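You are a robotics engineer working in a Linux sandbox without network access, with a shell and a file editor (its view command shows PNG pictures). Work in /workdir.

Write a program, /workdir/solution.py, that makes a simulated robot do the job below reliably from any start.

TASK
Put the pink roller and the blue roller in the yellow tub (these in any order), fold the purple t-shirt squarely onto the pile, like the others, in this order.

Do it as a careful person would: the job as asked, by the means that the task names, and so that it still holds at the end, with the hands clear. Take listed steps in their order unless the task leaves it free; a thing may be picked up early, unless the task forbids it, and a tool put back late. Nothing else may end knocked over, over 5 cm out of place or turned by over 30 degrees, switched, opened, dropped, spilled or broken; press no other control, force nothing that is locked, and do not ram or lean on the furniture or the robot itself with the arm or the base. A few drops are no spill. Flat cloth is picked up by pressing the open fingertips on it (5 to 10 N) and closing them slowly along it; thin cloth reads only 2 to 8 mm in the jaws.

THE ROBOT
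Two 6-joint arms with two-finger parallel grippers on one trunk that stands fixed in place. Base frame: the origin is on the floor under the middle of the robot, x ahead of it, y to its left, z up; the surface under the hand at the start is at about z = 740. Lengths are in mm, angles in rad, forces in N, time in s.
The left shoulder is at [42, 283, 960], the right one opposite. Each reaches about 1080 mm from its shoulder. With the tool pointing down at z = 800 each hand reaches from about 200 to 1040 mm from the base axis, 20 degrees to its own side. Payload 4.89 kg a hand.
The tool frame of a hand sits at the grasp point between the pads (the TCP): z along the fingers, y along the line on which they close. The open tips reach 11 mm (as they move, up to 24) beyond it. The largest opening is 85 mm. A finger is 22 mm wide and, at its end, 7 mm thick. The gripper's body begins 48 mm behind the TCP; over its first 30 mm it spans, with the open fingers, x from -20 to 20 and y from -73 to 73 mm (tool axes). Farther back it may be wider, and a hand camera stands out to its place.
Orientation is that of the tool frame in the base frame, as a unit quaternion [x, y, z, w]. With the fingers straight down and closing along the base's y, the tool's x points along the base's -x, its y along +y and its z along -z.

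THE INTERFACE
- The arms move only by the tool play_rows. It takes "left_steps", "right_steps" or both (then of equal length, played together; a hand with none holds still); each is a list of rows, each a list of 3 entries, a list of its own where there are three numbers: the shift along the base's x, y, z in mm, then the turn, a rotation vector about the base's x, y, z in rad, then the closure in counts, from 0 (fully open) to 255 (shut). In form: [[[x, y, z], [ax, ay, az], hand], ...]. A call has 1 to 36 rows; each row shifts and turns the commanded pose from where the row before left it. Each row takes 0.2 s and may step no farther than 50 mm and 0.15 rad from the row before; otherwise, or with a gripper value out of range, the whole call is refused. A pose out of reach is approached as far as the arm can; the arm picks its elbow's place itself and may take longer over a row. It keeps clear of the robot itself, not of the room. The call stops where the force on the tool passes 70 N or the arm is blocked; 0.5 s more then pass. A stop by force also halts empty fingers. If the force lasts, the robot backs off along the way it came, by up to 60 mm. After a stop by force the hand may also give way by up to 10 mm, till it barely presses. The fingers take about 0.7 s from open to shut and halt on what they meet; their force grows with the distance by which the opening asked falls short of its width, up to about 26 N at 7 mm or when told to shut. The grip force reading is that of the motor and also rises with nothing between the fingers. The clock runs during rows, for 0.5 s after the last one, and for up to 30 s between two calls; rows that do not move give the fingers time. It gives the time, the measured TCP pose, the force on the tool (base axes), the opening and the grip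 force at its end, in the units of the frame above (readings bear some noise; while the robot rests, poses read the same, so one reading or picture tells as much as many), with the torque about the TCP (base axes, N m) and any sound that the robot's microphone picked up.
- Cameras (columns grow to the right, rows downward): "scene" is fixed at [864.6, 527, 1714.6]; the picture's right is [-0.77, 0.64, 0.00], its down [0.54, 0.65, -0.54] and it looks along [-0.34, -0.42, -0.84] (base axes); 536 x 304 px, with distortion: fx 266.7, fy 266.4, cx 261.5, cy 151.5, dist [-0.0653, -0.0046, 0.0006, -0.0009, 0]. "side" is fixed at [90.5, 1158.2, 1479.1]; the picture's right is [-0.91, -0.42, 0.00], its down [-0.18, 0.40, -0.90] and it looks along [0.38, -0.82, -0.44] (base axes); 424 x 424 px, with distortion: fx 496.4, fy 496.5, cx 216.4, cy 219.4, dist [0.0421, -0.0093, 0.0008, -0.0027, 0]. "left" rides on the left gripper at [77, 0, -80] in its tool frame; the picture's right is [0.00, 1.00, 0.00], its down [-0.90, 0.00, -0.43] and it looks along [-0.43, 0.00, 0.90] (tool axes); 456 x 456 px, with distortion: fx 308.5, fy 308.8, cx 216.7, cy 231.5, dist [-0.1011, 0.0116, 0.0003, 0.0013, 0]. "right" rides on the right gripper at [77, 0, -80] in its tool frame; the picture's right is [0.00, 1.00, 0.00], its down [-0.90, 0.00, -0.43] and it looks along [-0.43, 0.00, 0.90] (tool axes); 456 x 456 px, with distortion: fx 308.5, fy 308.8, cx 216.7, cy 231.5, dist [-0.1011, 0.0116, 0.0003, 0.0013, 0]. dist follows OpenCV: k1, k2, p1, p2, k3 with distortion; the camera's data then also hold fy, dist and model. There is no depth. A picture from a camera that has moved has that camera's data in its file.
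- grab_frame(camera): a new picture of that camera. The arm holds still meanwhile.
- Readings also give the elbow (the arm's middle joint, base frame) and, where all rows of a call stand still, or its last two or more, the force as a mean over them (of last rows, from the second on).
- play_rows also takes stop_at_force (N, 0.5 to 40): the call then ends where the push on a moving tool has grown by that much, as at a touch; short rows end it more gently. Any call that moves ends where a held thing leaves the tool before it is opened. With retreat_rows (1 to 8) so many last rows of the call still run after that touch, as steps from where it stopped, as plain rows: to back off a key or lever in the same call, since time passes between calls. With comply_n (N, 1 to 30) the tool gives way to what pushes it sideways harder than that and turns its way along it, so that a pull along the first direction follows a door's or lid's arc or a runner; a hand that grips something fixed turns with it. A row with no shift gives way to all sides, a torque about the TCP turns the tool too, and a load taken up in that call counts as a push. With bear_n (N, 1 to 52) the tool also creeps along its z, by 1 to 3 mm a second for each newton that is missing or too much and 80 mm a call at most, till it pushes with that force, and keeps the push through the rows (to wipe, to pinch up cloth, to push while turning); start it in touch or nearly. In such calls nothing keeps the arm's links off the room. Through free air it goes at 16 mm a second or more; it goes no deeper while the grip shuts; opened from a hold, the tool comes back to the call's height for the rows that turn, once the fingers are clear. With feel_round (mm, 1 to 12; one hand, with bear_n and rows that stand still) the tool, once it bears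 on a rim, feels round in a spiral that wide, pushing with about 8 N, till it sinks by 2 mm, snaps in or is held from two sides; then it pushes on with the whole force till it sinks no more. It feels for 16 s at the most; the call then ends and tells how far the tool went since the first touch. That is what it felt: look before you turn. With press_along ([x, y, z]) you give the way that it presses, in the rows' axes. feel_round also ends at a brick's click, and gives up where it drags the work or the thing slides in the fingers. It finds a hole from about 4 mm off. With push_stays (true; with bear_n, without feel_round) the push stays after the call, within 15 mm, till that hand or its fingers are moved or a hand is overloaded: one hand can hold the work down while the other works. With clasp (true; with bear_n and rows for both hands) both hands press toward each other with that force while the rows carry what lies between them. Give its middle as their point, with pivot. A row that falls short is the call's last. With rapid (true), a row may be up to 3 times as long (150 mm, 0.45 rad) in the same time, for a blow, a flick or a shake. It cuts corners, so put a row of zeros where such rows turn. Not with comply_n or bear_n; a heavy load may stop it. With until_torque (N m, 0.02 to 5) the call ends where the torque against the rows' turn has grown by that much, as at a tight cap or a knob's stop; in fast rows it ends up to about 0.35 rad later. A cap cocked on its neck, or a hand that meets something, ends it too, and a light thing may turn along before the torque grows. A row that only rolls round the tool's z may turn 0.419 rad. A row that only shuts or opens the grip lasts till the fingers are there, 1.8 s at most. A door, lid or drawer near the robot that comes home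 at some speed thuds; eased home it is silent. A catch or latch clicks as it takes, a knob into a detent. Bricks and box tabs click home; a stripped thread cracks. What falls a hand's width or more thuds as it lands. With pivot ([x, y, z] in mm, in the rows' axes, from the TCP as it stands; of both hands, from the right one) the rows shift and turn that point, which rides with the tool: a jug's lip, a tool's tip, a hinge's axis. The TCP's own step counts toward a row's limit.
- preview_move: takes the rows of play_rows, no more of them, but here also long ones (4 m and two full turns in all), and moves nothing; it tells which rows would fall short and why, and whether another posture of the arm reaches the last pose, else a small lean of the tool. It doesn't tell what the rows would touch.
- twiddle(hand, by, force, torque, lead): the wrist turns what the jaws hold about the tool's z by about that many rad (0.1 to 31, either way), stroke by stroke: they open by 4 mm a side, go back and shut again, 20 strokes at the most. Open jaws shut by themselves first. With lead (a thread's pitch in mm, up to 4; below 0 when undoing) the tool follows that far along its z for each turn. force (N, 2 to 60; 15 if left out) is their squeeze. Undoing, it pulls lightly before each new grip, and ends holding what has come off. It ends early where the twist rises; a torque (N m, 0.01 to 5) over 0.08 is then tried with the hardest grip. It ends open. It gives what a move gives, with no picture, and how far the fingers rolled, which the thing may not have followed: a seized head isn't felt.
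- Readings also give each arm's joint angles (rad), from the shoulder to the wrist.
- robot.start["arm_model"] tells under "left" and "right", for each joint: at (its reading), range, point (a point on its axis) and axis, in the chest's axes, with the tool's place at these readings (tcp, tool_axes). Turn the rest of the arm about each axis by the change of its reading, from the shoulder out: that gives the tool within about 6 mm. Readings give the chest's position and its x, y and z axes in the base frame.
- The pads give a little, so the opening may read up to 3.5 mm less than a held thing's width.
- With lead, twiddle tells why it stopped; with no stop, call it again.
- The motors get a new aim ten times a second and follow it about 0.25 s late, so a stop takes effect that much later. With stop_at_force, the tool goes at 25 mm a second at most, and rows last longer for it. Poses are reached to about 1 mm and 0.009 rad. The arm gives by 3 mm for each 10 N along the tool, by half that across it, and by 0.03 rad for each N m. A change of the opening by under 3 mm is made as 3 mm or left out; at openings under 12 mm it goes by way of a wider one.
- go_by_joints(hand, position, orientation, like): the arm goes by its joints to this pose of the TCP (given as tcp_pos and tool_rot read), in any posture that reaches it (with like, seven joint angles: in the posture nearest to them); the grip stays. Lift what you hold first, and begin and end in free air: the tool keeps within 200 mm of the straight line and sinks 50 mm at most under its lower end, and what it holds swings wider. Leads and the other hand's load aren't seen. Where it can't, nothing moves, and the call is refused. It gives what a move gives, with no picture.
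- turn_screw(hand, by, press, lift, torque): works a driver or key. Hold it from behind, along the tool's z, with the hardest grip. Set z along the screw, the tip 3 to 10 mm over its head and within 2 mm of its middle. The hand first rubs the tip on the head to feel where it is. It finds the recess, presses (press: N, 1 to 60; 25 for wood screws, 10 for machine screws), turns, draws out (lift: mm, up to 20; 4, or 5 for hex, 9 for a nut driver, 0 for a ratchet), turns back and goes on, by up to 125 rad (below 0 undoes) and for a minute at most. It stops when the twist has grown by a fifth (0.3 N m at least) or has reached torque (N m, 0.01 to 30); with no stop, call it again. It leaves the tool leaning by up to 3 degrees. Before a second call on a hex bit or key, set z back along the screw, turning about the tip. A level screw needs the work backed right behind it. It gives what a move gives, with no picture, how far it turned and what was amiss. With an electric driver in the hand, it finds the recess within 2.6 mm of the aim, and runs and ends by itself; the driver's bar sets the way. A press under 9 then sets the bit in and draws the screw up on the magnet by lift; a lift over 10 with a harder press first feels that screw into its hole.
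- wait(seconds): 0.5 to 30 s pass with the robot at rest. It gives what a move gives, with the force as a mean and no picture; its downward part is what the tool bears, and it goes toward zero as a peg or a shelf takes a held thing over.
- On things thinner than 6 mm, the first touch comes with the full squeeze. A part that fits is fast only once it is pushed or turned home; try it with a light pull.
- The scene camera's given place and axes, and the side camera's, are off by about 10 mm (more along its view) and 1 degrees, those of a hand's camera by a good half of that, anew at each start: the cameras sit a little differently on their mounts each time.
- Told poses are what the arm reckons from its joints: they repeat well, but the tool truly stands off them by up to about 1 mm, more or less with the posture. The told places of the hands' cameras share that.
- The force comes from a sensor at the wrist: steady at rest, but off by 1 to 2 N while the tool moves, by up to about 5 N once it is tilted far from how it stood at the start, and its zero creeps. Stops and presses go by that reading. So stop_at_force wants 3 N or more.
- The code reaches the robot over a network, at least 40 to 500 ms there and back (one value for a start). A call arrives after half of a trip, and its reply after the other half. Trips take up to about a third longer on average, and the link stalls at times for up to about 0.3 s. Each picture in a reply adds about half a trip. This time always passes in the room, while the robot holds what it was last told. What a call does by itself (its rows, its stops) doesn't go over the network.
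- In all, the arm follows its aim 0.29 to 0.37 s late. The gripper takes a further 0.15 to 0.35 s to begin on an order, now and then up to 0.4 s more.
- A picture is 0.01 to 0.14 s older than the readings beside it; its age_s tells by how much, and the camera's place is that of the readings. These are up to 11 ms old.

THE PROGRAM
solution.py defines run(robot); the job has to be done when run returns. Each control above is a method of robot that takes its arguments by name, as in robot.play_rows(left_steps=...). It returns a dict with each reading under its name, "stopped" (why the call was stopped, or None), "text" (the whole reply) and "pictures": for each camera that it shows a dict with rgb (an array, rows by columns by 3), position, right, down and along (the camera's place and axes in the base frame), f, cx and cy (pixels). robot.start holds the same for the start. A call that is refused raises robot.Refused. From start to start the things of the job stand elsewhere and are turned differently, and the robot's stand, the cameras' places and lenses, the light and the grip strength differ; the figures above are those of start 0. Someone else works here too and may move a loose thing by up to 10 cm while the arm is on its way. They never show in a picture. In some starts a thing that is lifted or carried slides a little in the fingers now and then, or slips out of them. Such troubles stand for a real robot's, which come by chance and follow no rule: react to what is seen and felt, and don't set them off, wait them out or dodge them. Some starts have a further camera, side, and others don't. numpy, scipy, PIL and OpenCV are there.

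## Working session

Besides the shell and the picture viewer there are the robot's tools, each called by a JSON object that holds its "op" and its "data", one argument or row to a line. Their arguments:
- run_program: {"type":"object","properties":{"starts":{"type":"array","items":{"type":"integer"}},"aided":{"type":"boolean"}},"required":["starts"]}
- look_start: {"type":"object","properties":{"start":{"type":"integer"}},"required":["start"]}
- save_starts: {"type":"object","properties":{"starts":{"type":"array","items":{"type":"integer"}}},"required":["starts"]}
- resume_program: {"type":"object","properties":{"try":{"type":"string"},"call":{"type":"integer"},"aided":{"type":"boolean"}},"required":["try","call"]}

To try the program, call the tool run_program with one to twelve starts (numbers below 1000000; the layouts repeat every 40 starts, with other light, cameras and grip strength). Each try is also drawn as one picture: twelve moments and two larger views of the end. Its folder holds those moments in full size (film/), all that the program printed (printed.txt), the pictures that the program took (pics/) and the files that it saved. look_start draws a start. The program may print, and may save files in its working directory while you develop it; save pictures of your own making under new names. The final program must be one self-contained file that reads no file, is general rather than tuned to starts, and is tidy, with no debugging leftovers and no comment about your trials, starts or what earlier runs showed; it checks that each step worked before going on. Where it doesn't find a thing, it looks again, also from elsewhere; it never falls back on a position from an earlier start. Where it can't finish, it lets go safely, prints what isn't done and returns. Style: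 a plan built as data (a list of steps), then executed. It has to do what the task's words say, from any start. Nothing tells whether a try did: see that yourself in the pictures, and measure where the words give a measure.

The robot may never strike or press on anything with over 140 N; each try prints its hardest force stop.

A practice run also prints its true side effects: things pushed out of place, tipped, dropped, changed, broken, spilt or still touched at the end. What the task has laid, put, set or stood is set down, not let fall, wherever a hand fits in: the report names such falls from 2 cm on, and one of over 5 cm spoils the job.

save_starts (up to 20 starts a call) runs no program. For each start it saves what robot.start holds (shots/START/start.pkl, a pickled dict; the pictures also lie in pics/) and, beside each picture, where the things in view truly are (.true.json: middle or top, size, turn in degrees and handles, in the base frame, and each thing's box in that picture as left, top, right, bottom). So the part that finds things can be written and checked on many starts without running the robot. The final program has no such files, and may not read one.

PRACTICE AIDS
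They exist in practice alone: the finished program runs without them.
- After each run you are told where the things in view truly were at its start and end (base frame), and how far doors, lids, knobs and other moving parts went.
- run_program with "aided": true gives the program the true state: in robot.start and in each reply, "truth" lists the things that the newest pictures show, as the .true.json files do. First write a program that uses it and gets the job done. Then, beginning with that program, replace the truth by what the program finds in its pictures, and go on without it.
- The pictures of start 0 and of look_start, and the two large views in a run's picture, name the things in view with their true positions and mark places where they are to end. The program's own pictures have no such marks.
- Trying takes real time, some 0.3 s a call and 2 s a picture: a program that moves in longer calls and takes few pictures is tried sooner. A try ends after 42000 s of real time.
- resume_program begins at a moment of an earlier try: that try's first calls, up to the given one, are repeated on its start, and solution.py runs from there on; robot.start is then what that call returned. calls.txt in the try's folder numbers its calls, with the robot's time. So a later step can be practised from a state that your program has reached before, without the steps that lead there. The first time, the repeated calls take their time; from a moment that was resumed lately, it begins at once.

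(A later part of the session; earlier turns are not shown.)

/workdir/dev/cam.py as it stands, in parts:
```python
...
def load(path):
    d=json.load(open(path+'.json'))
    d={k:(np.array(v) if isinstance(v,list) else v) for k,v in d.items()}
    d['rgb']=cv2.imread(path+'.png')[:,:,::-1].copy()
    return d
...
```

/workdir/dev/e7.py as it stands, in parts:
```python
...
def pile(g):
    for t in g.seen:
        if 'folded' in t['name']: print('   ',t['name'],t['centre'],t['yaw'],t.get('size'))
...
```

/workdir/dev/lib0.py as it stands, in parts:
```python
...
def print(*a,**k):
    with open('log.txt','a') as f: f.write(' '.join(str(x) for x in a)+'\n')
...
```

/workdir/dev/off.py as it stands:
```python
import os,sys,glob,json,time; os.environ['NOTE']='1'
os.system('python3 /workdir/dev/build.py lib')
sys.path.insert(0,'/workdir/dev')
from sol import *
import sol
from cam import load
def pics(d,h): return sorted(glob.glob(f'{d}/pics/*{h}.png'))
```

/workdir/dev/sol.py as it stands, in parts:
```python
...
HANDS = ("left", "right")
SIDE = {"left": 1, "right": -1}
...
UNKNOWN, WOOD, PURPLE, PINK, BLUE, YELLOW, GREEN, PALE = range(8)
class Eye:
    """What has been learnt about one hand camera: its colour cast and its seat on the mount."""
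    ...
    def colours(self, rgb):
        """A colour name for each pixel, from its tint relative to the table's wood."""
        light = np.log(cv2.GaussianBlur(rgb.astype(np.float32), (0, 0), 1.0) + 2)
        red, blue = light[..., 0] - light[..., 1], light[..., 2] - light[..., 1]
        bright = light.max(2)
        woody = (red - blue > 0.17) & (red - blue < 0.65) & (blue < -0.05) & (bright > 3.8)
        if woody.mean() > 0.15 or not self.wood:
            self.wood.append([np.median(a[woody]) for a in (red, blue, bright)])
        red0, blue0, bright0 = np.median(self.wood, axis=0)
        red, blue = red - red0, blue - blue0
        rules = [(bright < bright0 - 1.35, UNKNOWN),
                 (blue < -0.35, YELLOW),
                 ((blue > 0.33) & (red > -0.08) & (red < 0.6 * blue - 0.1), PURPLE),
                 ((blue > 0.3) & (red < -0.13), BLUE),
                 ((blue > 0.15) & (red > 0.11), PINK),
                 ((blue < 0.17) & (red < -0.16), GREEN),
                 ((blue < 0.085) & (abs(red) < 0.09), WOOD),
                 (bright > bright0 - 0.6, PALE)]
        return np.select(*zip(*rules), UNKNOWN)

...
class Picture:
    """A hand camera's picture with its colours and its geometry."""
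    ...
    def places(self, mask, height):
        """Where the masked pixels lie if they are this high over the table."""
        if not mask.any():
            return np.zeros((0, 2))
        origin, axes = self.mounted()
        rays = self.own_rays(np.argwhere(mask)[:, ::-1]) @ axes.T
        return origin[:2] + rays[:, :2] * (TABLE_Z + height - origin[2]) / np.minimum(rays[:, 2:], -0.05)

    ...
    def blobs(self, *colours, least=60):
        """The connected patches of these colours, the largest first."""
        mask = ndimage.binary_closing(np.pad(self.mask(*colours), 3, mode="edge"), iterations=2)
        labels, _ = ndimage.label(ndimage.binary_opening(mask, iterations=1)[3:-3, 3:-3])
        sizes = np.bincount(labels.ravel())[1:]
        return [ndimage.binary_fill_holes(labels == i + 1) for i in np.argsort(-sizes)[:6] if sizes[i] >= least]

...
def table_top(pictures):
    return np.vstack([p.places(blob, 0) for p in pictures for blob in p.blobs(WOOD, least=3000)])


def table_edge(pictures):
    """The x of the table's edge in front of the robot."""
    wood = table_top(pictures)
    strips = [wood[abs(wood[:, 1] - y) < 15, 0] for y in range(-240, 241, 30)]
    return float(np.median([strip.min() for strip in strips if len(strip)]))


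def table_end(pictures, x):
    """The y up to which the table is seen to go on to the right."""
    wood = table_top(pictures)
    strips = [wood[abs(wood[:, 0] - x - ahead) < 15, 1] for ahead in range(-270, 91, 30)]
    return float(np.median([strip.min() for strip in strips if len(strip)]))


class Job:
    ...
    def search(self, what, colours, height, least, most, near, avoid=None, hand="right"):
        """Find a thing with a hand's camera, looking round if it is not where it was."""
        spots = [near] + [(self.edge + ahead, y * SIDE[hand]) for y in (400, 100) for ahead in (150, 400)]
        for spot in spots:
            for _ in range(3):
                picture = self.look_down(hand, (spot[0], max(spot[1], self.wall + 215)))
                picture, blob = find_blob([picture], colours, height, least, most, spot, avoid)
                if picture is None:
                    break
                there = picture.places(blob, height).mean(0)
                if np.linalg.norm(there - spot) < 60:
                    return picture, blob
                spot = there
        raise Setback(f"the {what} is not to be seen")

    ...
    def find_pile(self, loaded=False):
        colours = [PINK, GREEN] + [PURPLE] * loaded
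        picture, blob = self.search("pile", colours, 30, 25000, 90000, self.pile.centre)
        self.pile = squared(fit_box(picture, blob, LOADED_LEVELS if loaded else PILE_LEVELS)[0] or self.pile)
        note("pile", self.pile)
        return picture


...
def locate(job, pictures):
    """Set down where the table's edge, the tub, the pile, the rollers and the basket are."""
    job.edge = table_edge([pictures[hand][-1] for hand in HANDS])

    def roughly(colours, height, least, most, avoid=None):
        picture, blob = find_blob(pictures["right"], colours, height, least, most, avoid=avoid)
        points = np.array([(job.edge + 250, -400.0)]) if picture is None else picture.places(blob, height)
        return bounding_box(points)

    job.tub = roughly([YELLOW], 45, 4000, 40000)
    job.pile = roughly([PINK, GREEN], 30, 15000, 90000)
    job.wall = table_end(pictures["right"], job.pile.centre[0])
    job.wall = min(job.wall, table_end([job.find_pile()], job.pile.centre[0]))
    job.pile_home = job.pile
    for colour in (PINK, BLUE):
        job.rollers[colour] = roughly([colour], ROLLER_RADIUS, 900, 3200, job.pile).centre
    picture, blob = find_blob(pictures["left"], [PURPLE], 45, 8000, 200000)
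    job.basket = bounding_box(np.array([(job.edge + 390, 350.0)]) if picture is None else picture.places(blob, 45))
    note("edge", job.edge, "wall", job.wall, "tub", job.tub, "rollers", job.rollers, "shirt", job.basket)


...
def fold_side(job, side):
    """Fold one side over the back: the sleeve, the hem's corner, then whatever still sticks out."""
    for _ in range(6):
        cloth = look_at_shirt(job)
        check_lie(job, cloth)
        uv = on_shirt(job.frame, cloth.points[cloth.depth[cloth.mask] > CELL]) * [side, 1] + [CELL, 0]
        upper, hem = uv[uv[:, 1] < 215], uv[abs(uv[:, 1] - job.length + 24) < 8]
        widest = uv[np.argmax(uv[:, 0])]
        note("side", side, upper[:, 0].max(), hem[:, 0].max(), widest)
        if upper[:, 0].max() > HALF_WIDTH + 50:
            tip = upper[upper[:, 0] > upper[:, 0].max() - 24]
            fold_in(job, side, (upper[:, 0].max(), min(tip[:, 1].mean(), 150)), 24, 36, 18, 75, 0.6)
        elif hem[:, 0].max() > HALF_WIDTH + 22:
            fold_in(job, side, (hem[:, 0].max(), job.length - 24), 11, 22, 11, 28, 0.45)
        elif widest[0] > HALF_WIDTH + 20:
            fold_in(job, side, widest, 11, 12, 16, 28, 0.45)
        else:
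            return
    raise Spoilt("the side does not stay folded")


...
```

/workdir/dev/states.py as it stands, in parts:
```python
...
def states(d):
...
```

View /workdir/v/a.png

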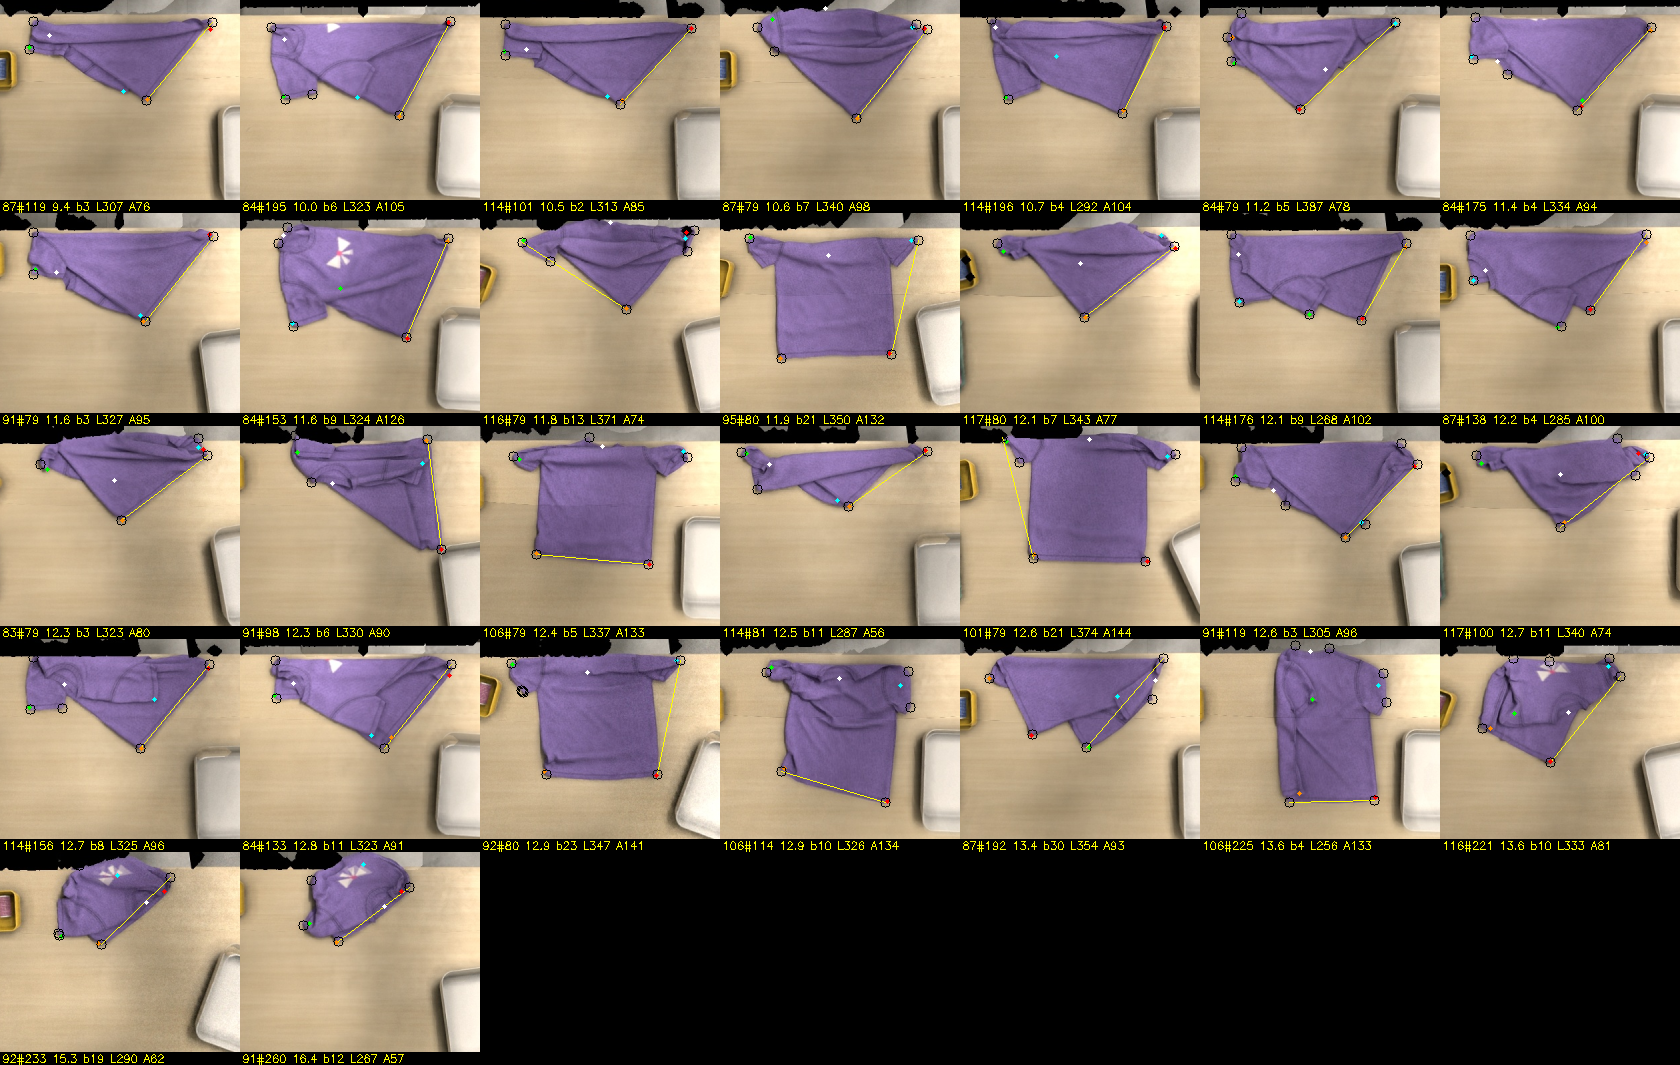

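```bash
cd /workdir && cat > dev/t36.py <<'E'
exec(open('/workdir/dev/states.py').read())
for d in sorted(glob.glob('runs/02[01]_*')+glob.glob('runs/01[5-9]_*')):
    L=open(d+'/log.txt').read(); m=re.search(r'\npile \(\[(\d+)',L)
    if not m: continue
    edge=int(m[1])-381; row=d[5:]
    for h in HANDS:
        f=[x for x in pics(d,h) if '/000_' not in x][0]; p=Picture(load(f[:-4]),Eye())
        light=np.log(cv2.GaussianBlur(p.rgb.astype('f4'),(0,0),1.0)+2); red,blue=light[...,0]-light[...,1],light[...,2]-light[...,1]; br=light.max(2)
        xy=p.places(np.ones(red.shape,bool),0).reshape(*red.shape,2); ok=br>3.7
        T=ok&(xy[...,0]>edge+20)&(xy[...,0]<edge+120)&(abs(xy[...,1])<300); F=ok&(xy[...,0]<edge-20)
        q=lambda a,m:np.percentile(a[m],[5,50,95]) if m.sum()>50 else np.zeros(3)
        row+=' | T %.2f %.2f %.2f b%.1f F %.2f %.2f %.2f b%.1f ref %.2f'%(*q(red-blue,T),q(br,T)[1],*q(red-blue,F),q(br,F)[1],p.eye.wood[0][0]-p.eye.wood[0][1])
    print(row)
E
python3 dev/t36.py
```

```text
016_start41 | T 0.27 0.29 0.32 b4.7 F 0.03 0.05 0.09 b4.5 ref 0.29 | T 0.34 0.36 0.38 b5.0 F 0.07 0.13 0.18 b4.4 ref 0.37
016_start44 | T 0.27 0.30 0.33 b4.9 F 0.00 0.07 0.10 b4.6 ref 0.30 | T 0.28 0.30 0.33 b4.8 F 0.01 0.07 0.11 b4.1 ref 0.34
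016_start47 | T 0.33 0.36 0.38 b4.9 F 0.10 0.11 0.16 b4.8 ref 0.35 | T 0.29 0.30 0.32 b5.1 F -0.00 0.06 0.10 b4.6 ref 0.31
016_start52 | T 0.26 0.29 0.32 b4.7 F 0.04 0.05 0.10 b4.5 ref 0.29 | T 0.32 0.35 0.38 b4.8 F 0.06 0.13 0.18 b4.1 ref 0.37
016_start57 | T 0.27 0.30 0.33 b4.8 F -0.01 0.07 0.10 b4.6 ref 0.31 | T 0.22 0.24 0.27 b4.8 F -0.05 0.01 0.05 b4.2 ref 0.28
016_start59 | T 0.27 0.28 0.31 b4.7 F 0.02 0.04 0.09 b4.5 ref 0.28 | T -0.01 0.29 0.30 b4.8 F -0.02 0.05 0.09 b4.3 ref 0.30
016_start61 | T 0.26 0.29 0.32 b4.6 F 0.03 0.05 0.08 b4.4 ref 0.29 | T 0.38 0.41 0.58 b4.9 F 0.13 0.19 0.24 b4.4 ref 0.43
016_start66 | T 0.34 0.38 0.40 b4.8 F 0.12 0.14 0.18 b4.5 ref 0.37 | T 0.35 0.36 0.38 b4.9 F 0.05 0.12 0.16 b4.4 ref 0.37
016_start67 | T 0.28 0.31 0.32 b4.7 F 0.05 0.06 0.11 b4.4 ref 0.31 | T 0.29 0.31 0.33 b4.8 F 0.02 0.08 0.12 b4.3 ref 0.33
016_start71 | T 0.24 0.26 0.28 b4.8 F 0.00 0.02 0.05 b4.5 ref 0.26 | T 0.22 0.24 0.26 b4.8 F -0.05 0.01 0.04 b4.3 ref 0.26
016_start74 | T 0.29 0.32 0.34 b4.9 F 0.07 0.09 0.12 b4.5 ref 0.32 | T 0.24 0.27 0.29 b4.8 F -0.01 0.06 0.10 b4.2 ref 0.30
016_start77 | T 0.35 0.38 0.40 b4.6 F 0.11 0.13 0.18 b4.4 ref 0.37 | T 0.38 0.40 0.43 b4.8 F 0.09 0.15 0.21 b4.4 ref 0.40
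017_start11 | T 0.37 0.40 0.42 b4.8 F 0.11 0.16 0.19 b4.6 ref 0.40 | T 0.28 0.30 0.34 b4.8 F 0.04 0.09 0.13 b4.2 ref 0.33
017_start12 | T 0.31 0.33 0.36 b4.7 F 0.08 0.10 0.15 b4.5 ref 0.33 | T 0.28 0.30 0.34 b5.0 F 0.03 0.09 0.14 b4.3 ref 0.33
017_start15 | T 0.33 0.35 0.38 b4.9 F 0.10 0.12 0.16 b4.6 ref 0.35 | T 0.29 0.32 0.34 b5.0 F 0.04 0.10 0.14 b4.4 ref 0.34
017_start21 | T 0.34 0.37 0.40 b4.9 F 0.09 0.13 0.17 b4.7 ref 0.37 | T 0.25 0.27 0.38 b4.7 F -0.01 0.05 0.08 b4.2 ref 0.30
017_start26 | T 0.30 0.34 0.37 b4.7 F 0.08 0.10 0.15 b4.5 ref 0.33 | T 0.31 0.34 0.36 b4.9 F 0.04 0.10 0.15 b4.4 ref 0.35
017_start27 | T 0.34 0.36 0.38 b4.8 F 0.11 0.13 0.17 b4.4 ref 0.36 | T 0.26 0.28 0.31 b4.8 F -0.01 0.05 0.09 b4.3 ref 0.30
017_start3 | T 0.28 0.31 0.34 b4.6 F 0.06 0.07 0.12 b4.5 ref 0.31 | T 0.30 0.32 0.35 b4.8 F 0.04 0.11 0.15 b4.2 ref 0.35
017_start34 | T 0.30 0.33 0.35 b4.8 F 0.08 0.10 0.14 b4.5 ref 0.34 | T 0.35 0.37 0.39 b5.0 F 0.11 0.17 0.21 b4.3 ref 0.40
017_start36 | T 0.32 0.35 0.37 b4.6 F 0.09 0.10 0.13 b4.5 ref 0.35 | T 0.30 0.32 0.35 b4.9 F 0.04 0.09 0.16 b4.2 ref 0.35
017_start37 | T 0.31 0.35 0.37 b4.6 F 0.08 0.10 0.15 b4.5 ref 0.34 | T 0.29 0.32 0.35 b4.6 F 0.00 0.07 0.13 b4.3 ref 0.33
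017_start4 | T 0.30 0.33 0.35 b4.7 F 0.08 0.09 0.11 b4.5 ref 0.34 | T 0.27 0.29 0.32 b4.9 F 0.02 0.07 0.11 b4.3 ref 0.33
017_start7 | T 0.35 0.37 0.39 b4.7 F 0.11 0.13 0.18 b4.5 ref 0.36 | T 0.36 0.38 0.40 b4.9 F 0.08 0.14 0.19 b4.4 ref 0.38
018_start21 | T 0.34 0.37 0.40 b4.9 F 0.09 0.13 0.17 b4.7 ref 0.37 | T 0.25 0.27 0.41 b4.7 F -0.00 0.05 0.08 b4.2 ref 0.30
018_start26 | T 0.30 0.34 0.37 b4.7 F 0.08 0.10 0.15 b4.5 ref 0.33 | T 0.31 0.34 0.36 b4.9 F 0.04 0.10 0.15 b4.4 ref 0.35
018_start27 | T 0.34 0.36 0.38 b4.8 F 0.11 0.13 0.17 b4.4 ref 0.36 | T 0.26 0.28 0.31 b4.8 F -0.01 0.05 0.09 b4.3 ref 0.30
018_start3 | T 0.28 0.31 0.34 b4.6 F 0.06 0.07 0.12 b4.5 ref 0.31 | T 0.30 0.32 0.35 b4.8 F 0.04 0.11 0.15 b4.2 ref 0.35
018_start31 | T 0.31 0.33 0.35 b4.6 F 0.07 0.09 0.13 b4.4 ref 0.33 | T 0.32 0.34 0.36 b4.7 F 0.05 0.11 0.15 b4.2 ref 0.35
018_start34 | T 0.30 0.33 0.35 b4.8 F 0.08 0.10 0.14 b4.5 ref 0.34 | T 0.35 0.37 0.39 b5.0 F 0.11 0.17 0.21 b4.3 ref 0.40
018_start36 | T 0.32 0.35 0.37 b4.6 F 0.09 0.10 0.13 b4.5 ref 0.35 | T 0.30 0.32 0.35 b4.9 F 0.04 0.09 0.16 b4.2 ref 0.35
018_start37 | T 0.31 0.35 0.37 b4.6 F 0.08 0.10 0.15 b4.5 ref 0.34 | T 0.29 0.32 0.35 b4.6 F 0.00 0.07 0.13 b4.3 ref 0.33
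018_start4 | T 0.30 0.33 0.35 b4.7 F 0.08 0.09 0.11 b4.5 ref 0.34 | T 0.27 0.29 0.32 b4.9 F 0.02 0.07 0.11 b4.3 ref 0.33
019_start15 | T 0.33 0.35 0.38 b4.9 F 0.10 0.12 0.16 b4.6 ref 0.35 | T 0.29 0.32 0.34 b5.0 F 0.04 0.10 0.14 b4.4 ref 0.34
019_start21 | T 0.34 0.37 0.40 b4.9 F 0.09 0.13 0.17 b4.7 ref 0.37 | T 0.25 0.27 0.36 b4.7 F -0.01 0.05 0.08 b4.2 ref 0.30
019_start26 | T 0.30 0.34 0.37 b4.7 F 0.08 0.10 0.14 b4.5 ref 0.33 | T 0.32 0.34 0.36 b4.9 F 0.04 0.10 0.15 b4.4 ref 0.35
019_start27 | T 0.34 0.36 0.38 b4.8 F 0.11 0.13 0.17 b4.4 ref 0.36 | T 0.26 0.28 0.31 b4.8 F -0.01 0.05 0.09 b4.3 ref 0.30
019_start31 | T 0.31 0.33 0.35 b4.6 F 0.07 0.09 0.13 b4.4 ref 0.33 | T 0.32 0.34 0.36 b4.7 F 0.05 0.11 0.15 b4.2 ref 0.35
019_start34 | T 0.30 0.33 0.35 b4.8 F 0.08 0.10 0.14 b4.5 ref 0.34 | T 0.35 0.37 0.39 b5.0 F 0.11 0.17 0.21 b4.3 ref 0.40
019_start36 | T 0.32 0.35 0.37 b4.6 F 0.09 0.10 0.13 b4.5 ref 0.35 | T 0.30 0.32 0.35 b4.9 F 0.04 0.09 0.16 b4.2 ref 0.35
019_start37 | T 0.31 0.35 0.37 b4.6 F 0.08 0.10 0.15 b4.5 ref 0.34 | T 0.29 0.32 0.35 b4.6 F 0.00 0.07 0.13 b4.3 ref 0.33
019_start4 | T 0.30 0.33 0.35 b4.7 F 0.08 0.09 0.11 b4.5 ref 0.34 | T 0.27 0.29 0.32 b4.9 F 0.02 0.07 0.11 b4.3 ref 0.33
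021_start101 | T 0.28 0.31 0.34 b4.8 F -0.01 0.07 0.10 b4.6 ref 0.31 | T 0.30 0.33 0.37 b4.9 F 0.04 0.10 0.14 b4.4 ref 0.36
021_start106 | T 0.26 0.30 0.33 b4.8 F 0.04 0.06 0.10 b4.5 ref 0.30 | T 0.36 0.38 0.40 b4.7 F 0.08 0.14 0.19 b4.3 ref 0.38
021_start107 | T 0.46 0.48 0.49 b4.8 F 0.22 0.24 0.29 b4.5 ref 0.26 | T 0.32 0.34 0.36 b4.9 F 0.05 0.11 0.15 b4.4 ref 0.35
021_start114 | T 0.27 0.30 0.32 b4.9 F 0.05 0.07 0.10 b4.5 ref 0.30 | T 0.27 0.29 0.32 b5.0 F 0.03 0.10 0.13 b4.3 ref 0.33
021_start116 | T 0.33 0.36 0.39 b4.6 F 0.06 0.12 0.15 b4.5 ref 0.36 | T 0.30 0.32 0.35 b5.0 F 0.04 0.08 0.16 b4.2 ref 0.35
021_start117 | T 0.37 0.40 0.43 b4.7 F 0.13 0.15 0.21 b4.6 ref 0.39 | T 0.20 0.22 0.25 b4.7 F -0.09 -0.02 0.02 b4.3 ref 0.23
021_start83 | T 0.27 0.30 0.33 b5.0 F 0.03 0.06 0.10 b4.8 ref 0.29 | T 0.23 0.25 0.28 b4.9 F -0.03 0.04 0.08 b4.3 ref 0.28
021_start84 | T 0.32 0.35 0.37 b4.7 F 0.03 0.11 0.14 b4.5 ref 0.35 | T 0.29 0.31 0.33 b4.9 F 0.02 0.08 0.12 b4.2 ref 0.34
021_start87 | T 0.32 0.34 0.36 b4.7 F 0.08 0.10 0.15 b4.6 ref 0.34 | T 0.32 0.33 0.35 b4.8 F 0.03 0.09 0.14 b4.3 ref 0.34
021_start91 | T 0.23 0.26 0.28 b4.7 F 0.00 0.02 0.05 b4.6 ref 0.26 | T 0.29 0.31 0.34 b4.8 F 0.03 0.10 0.13 b4.1 ref 0.34
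021_start92 | T 0.26 0.29 0.32 b4.6 F 0.03 0.05 0.11 b4.4 ref 0.29 | T 0.19 0.21 0.25 b4.8 F -0.07 -0.00 0.04 b4.2 ref 0.24
021_start95 | T 0.31 0.34 0.36 b4.8 F 0.08 0.10 0.15 b4.5 ref 0.34 | T 0.35 0.38 0.40 b4.9 F 0.10 0.16 0.21 b4.3 ref 0.40
```

```bash
cd /workdir && cp -r src src_021 && python3 - <<'E'
import re
def sub(f,a,b,cnt=1):
    s=open(f).read(); assert s.count(a)>=1,(f,a); open(f,'w').write(s.replace(a,b,cnt))
def between(f,a,b,new):
    s=open(f).read(); i=s.index(a); j=s.index(b,i) if b else len(s); open(f,'w').write(s[:i]+new+s[j:])
p1,p2,p3,p4=[f'src/p{i}.py' for i in (1,2,3,4)]
between(p1,"        woody = (red - blue > 0.17)","        red0, blue0",
'''        if len(self.wood) < 6:      # the table is the yellowest of the large pale surfaces
            pale = (bright > np.percentile(bright, 90) - 0.7) & (blue > -0.6)
            woody = pale & (abs(blue - np.percentile(blue[pale], 15)) < 0.06)
            self.wood.append([np.median(a[woody]) for a in (red, blue, bright)])
''')
sub(p2,"p.blobs(WOOD, least=3000)])","p.blobs(WOOD, YELLOW, PINK, GREEN, least=3000)])")
sub(p2,'''    job.wall = min(job.wall, table_end([job.find_pile()], job.pile.centre[0]))
    job.pile_home = job.pile
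''','''    for _ in range(6):
        known = job.wall
        job.wall = min(known, table_end([job.find_pile()], job.pile.centre[0]))
        if known - job.wall < 25:
            break
''')
sub(p2,"spots = [near] + [(self.edge + ahead, y * SIDE[hand]) for y in (400, 100) for ahead in (150, 400)]",
       "spots = [near] + [(max(480, self.edge + ahead), y * SIDE[hand]) for y in (400, 100) for ahead in (150, 400)]")
E
cat > dev/t37.py <<'E'
exec(open('/workdir/dev/states.py').read())
from multiprocessing import Pool
def one(d):
    L=open(d+'/log.txt').read(); m=re.search(r'\npile \(\[(\d+) (-\d+)',L); w=re.search(r'edge (\d+) wall (-\d+)',L)
    if not m: return ''
    P={}
    for h in HANDS:
        e=Eye(); P[h]=[Picture(load(f[:-4]),e) for f in [x for x in pics(d,h) if '/000_' not in x][:7 if h=='right' else 6]]
    x=int(m[1])
    return f"{d[5:]} edge {x-381} first {table_edge([P[h][0] for h in HANDS]):.0f} last {table_edge([P[h][5] for h in HANDS]):.0f} wall {int(m[2])-165} old {w and w[2]} new {table_end(P['right'][:6],x):.0f} {table_end(P['right'][6:],x):.0f} ref "+str([np.round(np.median(P[h][0].eye.wood,0),2).tolist() for h in HANDS])+' spread '+str([round(float(np.ptp(np.array(P[h][0].eye.wood)[:,1])),2) for h in HANDS])
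print('\n'.join(Pool(2).map(one,sorted(glob.glob('runs/021_*')+glob.glob('runs/01[67]_*')))))
E
python3 dev/t37.py
```

```text
016_start41 edge 443 first 435 last 435 wall -700 old None new -701 -703 ref [[0.10000000149011612, -0.1899999976158142, 4.78000020980835], [0.1599999964237213, -0.2199999988079071, 4.789999961853027]] spread [0.01, 0.01]
016_start44 edge 194 first 195 last 195 wall -750 old None new -742 -747 ref [[0.10999999940395355, -0.20000000298023224, 4.849999904632568], [0.11999999731779099, -0.2199999988079071, 4.670000076293945]] spread [0.01, 0.01]
016_start47 edge 493 first 490 last 487 wall -648 old None new -660 -657 ref [[0.12999999523162842, -0.2199999988079071, 4.989999771118164], [0.10000000149011612, -0.20999999344348907, 5.059999942779541]] spread [0.01, 0.01]
016_start52 edge 343 first 349 last 349 wall -699 old None new -693 -693 ref [[0.10000000149011612, -0.1899999976158142, 4.699999809265137], [0.15000000596046448, -0.2199999988079071, 4.699999809265137]] spread [0.01, 0.01]
016_start57 edge 195 first 200 last 198 wall -748 old None new -753 -746 ref [[0.11999999731779099, -0.1899999976158142, 4.760000228881836], [0.09000000357627869, -0.1899999976158142, 4.739999771118164]] spread [0.01, 0.01]
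016_start59 edge 546 first 537 last 544 wall -699 old None new -697 -697 ref [[0.09000000357627869, -0.1899999976158142, 4.599999904632568], [0.10000000149011612, -0.1899999976158142, 4.78000020980835]] spread [0.01, 0.01]
016_start61 edge 244 first 252 last 252 wall -600 old None new -599 -590 ref [[0.10000000149011612, -0.1899999976158142, 4.619999885559082], [0.20000000298023224, -0.23999999463558197, 4.75]] spread [0.01, 0.01]
016_start66 edge 543 first 535 last 543 wall -699 old None new -706 -694 ref [[0.15000000596046448, -0.2199999988079071, 4.840000152587891], [0.14000000059604645, -0.2199999988079071, 4.900000095367432]] spread [0.01, 0.01]
016_start67 edge 546 first 541 last 547 wall -797 old None new -801 -798 ref [[0.11999999731779099, -0.18000000715255737, 4.659999847412109], [0.12999999523162842, -0.1899999976158142, 4.739999771118164]] spread [0.01, 0.01]
016_start71 edge 492 first 488 last 493 wall -750 old None new -747 -748 ref [[0.09000000357627869, -0.17000000178813934, 4.730000019073486], [0.09000000357627869, -0.1599999964237213, 4.699999809265137]] spread [0.01, 0.01]
016_start74 edge 293 first 292 last 291 wall -849 old None new -822 -847 ref [[0.12999999523162842, -0.20000000298023224, 4.730000019073486], [0.10999999940395355, -0.1899999976158142, 4.699999809265137]] spread [0.01, 0.01]
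016_start77 edge 445 first 441 last 443 wall -599 old None new -602 -602 ref [[0.11999999731779099, -0.25, 4.639999866485596], [0.15000000596046448, -0.25, 4.710000038146973]] spread [0.01, 0.01]
017_start11 edge 247 first 245 last 244 wall -698 old -695 new -707 -702 ref [[0.17000000178813934, -0.23000000417232513, 4.710000038146973], [0.12999999523162842, -0.20999999344348907, 4.769999980926514]] spread [0.01, 0.01]
017_start12 edge 345 first 339 last 340 wall -699 old -702 new -700 -698 ref [[0.11999999731779099, -0.20999999344348907, 4.679999828338623], [0.11999999731779099, -0.2199999988079071, 4.809999942779541]] spread [0.01, 0.01]
017_start15 edge 393 first 394 last 395 wall -750 old -750 new -762 -746 ref [[0.11999999731779099, -0.23000000417232513, 4.920000076293945], [0.11999999731779099, -0.2199999988079071, 4.909999847412109]] spread [0.01, 0.0]
017_start21 edge 246 first 242 last 243 wall -600 old -597 new -603 -596 ref [[0.1599999964237213, -0.2199999988079071, 4.769999980926514], [0.10999999940395355, -0.20000000298023224, 4.599999904632568]] spread [0.01, 0.0]
017_start26 edge 545 first 536 last 540 wall -699 old -703 new -702 -698 ref [[0.12999999523162842, -0.20000000298023224, 4.78000020980835], [0.14000000059604645, -0.20999999344348907, 4.809999942779541]] spread [0.0, 0.01]
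017_start27 edge 543 first 538 last 551 wall -802 old -800 new -809 -792 ref [[0.11999999731779099, -0.23999999463558197, 4.789999961853027], [0.10000000149011612, -0.20000000298023224, 4.75]] spread [0.01, 0.01]
017_start3 edge 293 first 294 last 295 wall -649 old -645 new -655 -645 ref [[0.10000000149011612, -0.20999999344348907, 4.659999847412109], [0.11999999731779099, -0.23000000417232513, 4.71999979019165]] spread [0.01, 0.01]
017_start34 edge 295 first 294 last 293 wall -848 old -848 new -853 -851 ref [[0.12999999523162842, -0.20999999344348907, 4.809999942779541], [0.1599999964237213, -0.23999999463558197, 4.840000152587891]] spread [0.01, 0.0]
017_start36 edge 192 first 189 last 190 wall -647 old -645 new -642 -638 ref [[0.11999999731779099, -0.2199999988079071, 4.699999809265137], [0.14000000059604645, -0.20999999344348907, 4.760000228881836]] spread [0.01, 0.01]
017_start37 edge 444 first 443 last 445 wall -598 old -598 new -601 -599 ref [[0.10999999940395355, -0.23000000417232513, 4.630000114440918], [0.10999999940395355, -0.2199999988079071, 4.519999980926514]] spread [0.01, 0.01]
017_start4 edge 195 first 192 last 192 wall -750 old -750 new -750 -751 ref [[0.12999999523162842, -0.20999999344348907, 4.679999828338623], [0.10999999940395355, -0.2199999988079071, 4.789999961853027]] spread [0.02, 0.0]
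017_start7 edge 495 first 488 last 499 wall -648 old -652 new -647 -647 ref [[0.1599999964237213, -0.20000000298023224, 4.800000190734863], [0.1599999964237213, -0.2199999988079071, 4.840000152587891]] spread [0.01, 0.01]
021_start101 edge 244 first 253 last 253 wall -599 old -598 new -599 -598 ref [[0.10000000149011612, -0.20999999344348907, 4.710000038146973], [0.14000000059604645, -0.23000000417232513, 4.809999942779541]] spread [0.01, 0.01]
021_start106 edge 543 first 531 last 545 wall -699 old -698 new -712 -710 ref [[0.11999999731779099, -0.18000000715255737, 4.739999771118164], [0.1599999964237213, -0.23000000417232513, 4.71999979019165]] spread [0.01, 0.01]
021_start107 edge 539 first 537 last 429 wall -794 old -799 new -795 -799 ref [[0.20000000298023224, -0.2800000011920929, 4.840000152587891], [0.12999999523162842, -0.2199999988079071, 4.789999961853027]] spread [0.01, 0.01]
021_start114 edge 296 first 298 last 299 wall -805 old -621 new -830 -689 ref [[0.11999999731779099, -0.1899999976158142, 4.849999904632568], [0.12999999523162842, -0.20000000298023224, 4.920000076293945]] spread [0.01, 0.01]
021_start116 edge 196 first 189 last 189 wall -648 old -649 new -656 -655 ref [[0.15000000596046448, -0.20999999344348907, 4.670000076293945], [0.14000000059604645, -0.2199999988079071, 4.800000190734863]] spread [0.01, 0.01]
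021_start117 edge 444 first 436 last 436 wall -600 old -597 new -600 -599 ref [[0.15000000596046448, -0.23999999463558197, 4.769999980926514], [0.05000000074505806, -0.18000000715255737, 4.659999847412109]] spread [0.01, 0.01]
021_start83 edge 295 first 291 last 292 wall -649 old -647 new -652 -649 ref [[0.07999999821186066, -0.2199999988079071, 4.869999885559082], [0.07999999821186066, -0.20999999344348907, 4.829999923706055]] spread [0.01, 0.01]
021_start84 edge 195 first 197 last 196 wall -748 old -745 new -728 -736 ref [[0.11999999731779099, -0.23000000417232513, 4.670000076293945], [0.11999999731779099, -0.2199999988079071, 4.75]] spread [0.01, 0.0]
021_start87 edge 493 first 495 last 494 wall -649 old -648 new -651 -642 ref [[0.10999999940395355, -0.23000000417232513, 4.71999979019165], [0.11999999731779099, -0.2199999988079071, 4.679999828338623]] spread [0.01, 0.01]
021_start91 edge 245 first 241 last 241 wall -699 old -697 new -713 -709 ref [[0.07000000029802322, -0.1899999976158142, 4.730000019073486], [0.10999999940395355, -0.23000000417232513, 4.699999809265137]] spread [0.01, 0.0]
021_start92 edge 346 first 340 last 343 wall -698 old -696 new -704 -701 ref [[0.09000000357627869, -0.20000000298023224, 4.5], [0.05000000074505806, -0.1899999976158142, 4.659999847412109]] spread [0.01, 0.01]
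021_start95 edge 392 first 398 last 398 wall -748 old -743 new -750 -745 ref [[0.11999999731779099, -0.2199999988079071, 4.75], [0.15000000596046448, -0.25, 4.829999923706055]] spread [0.01, 0.01]
```

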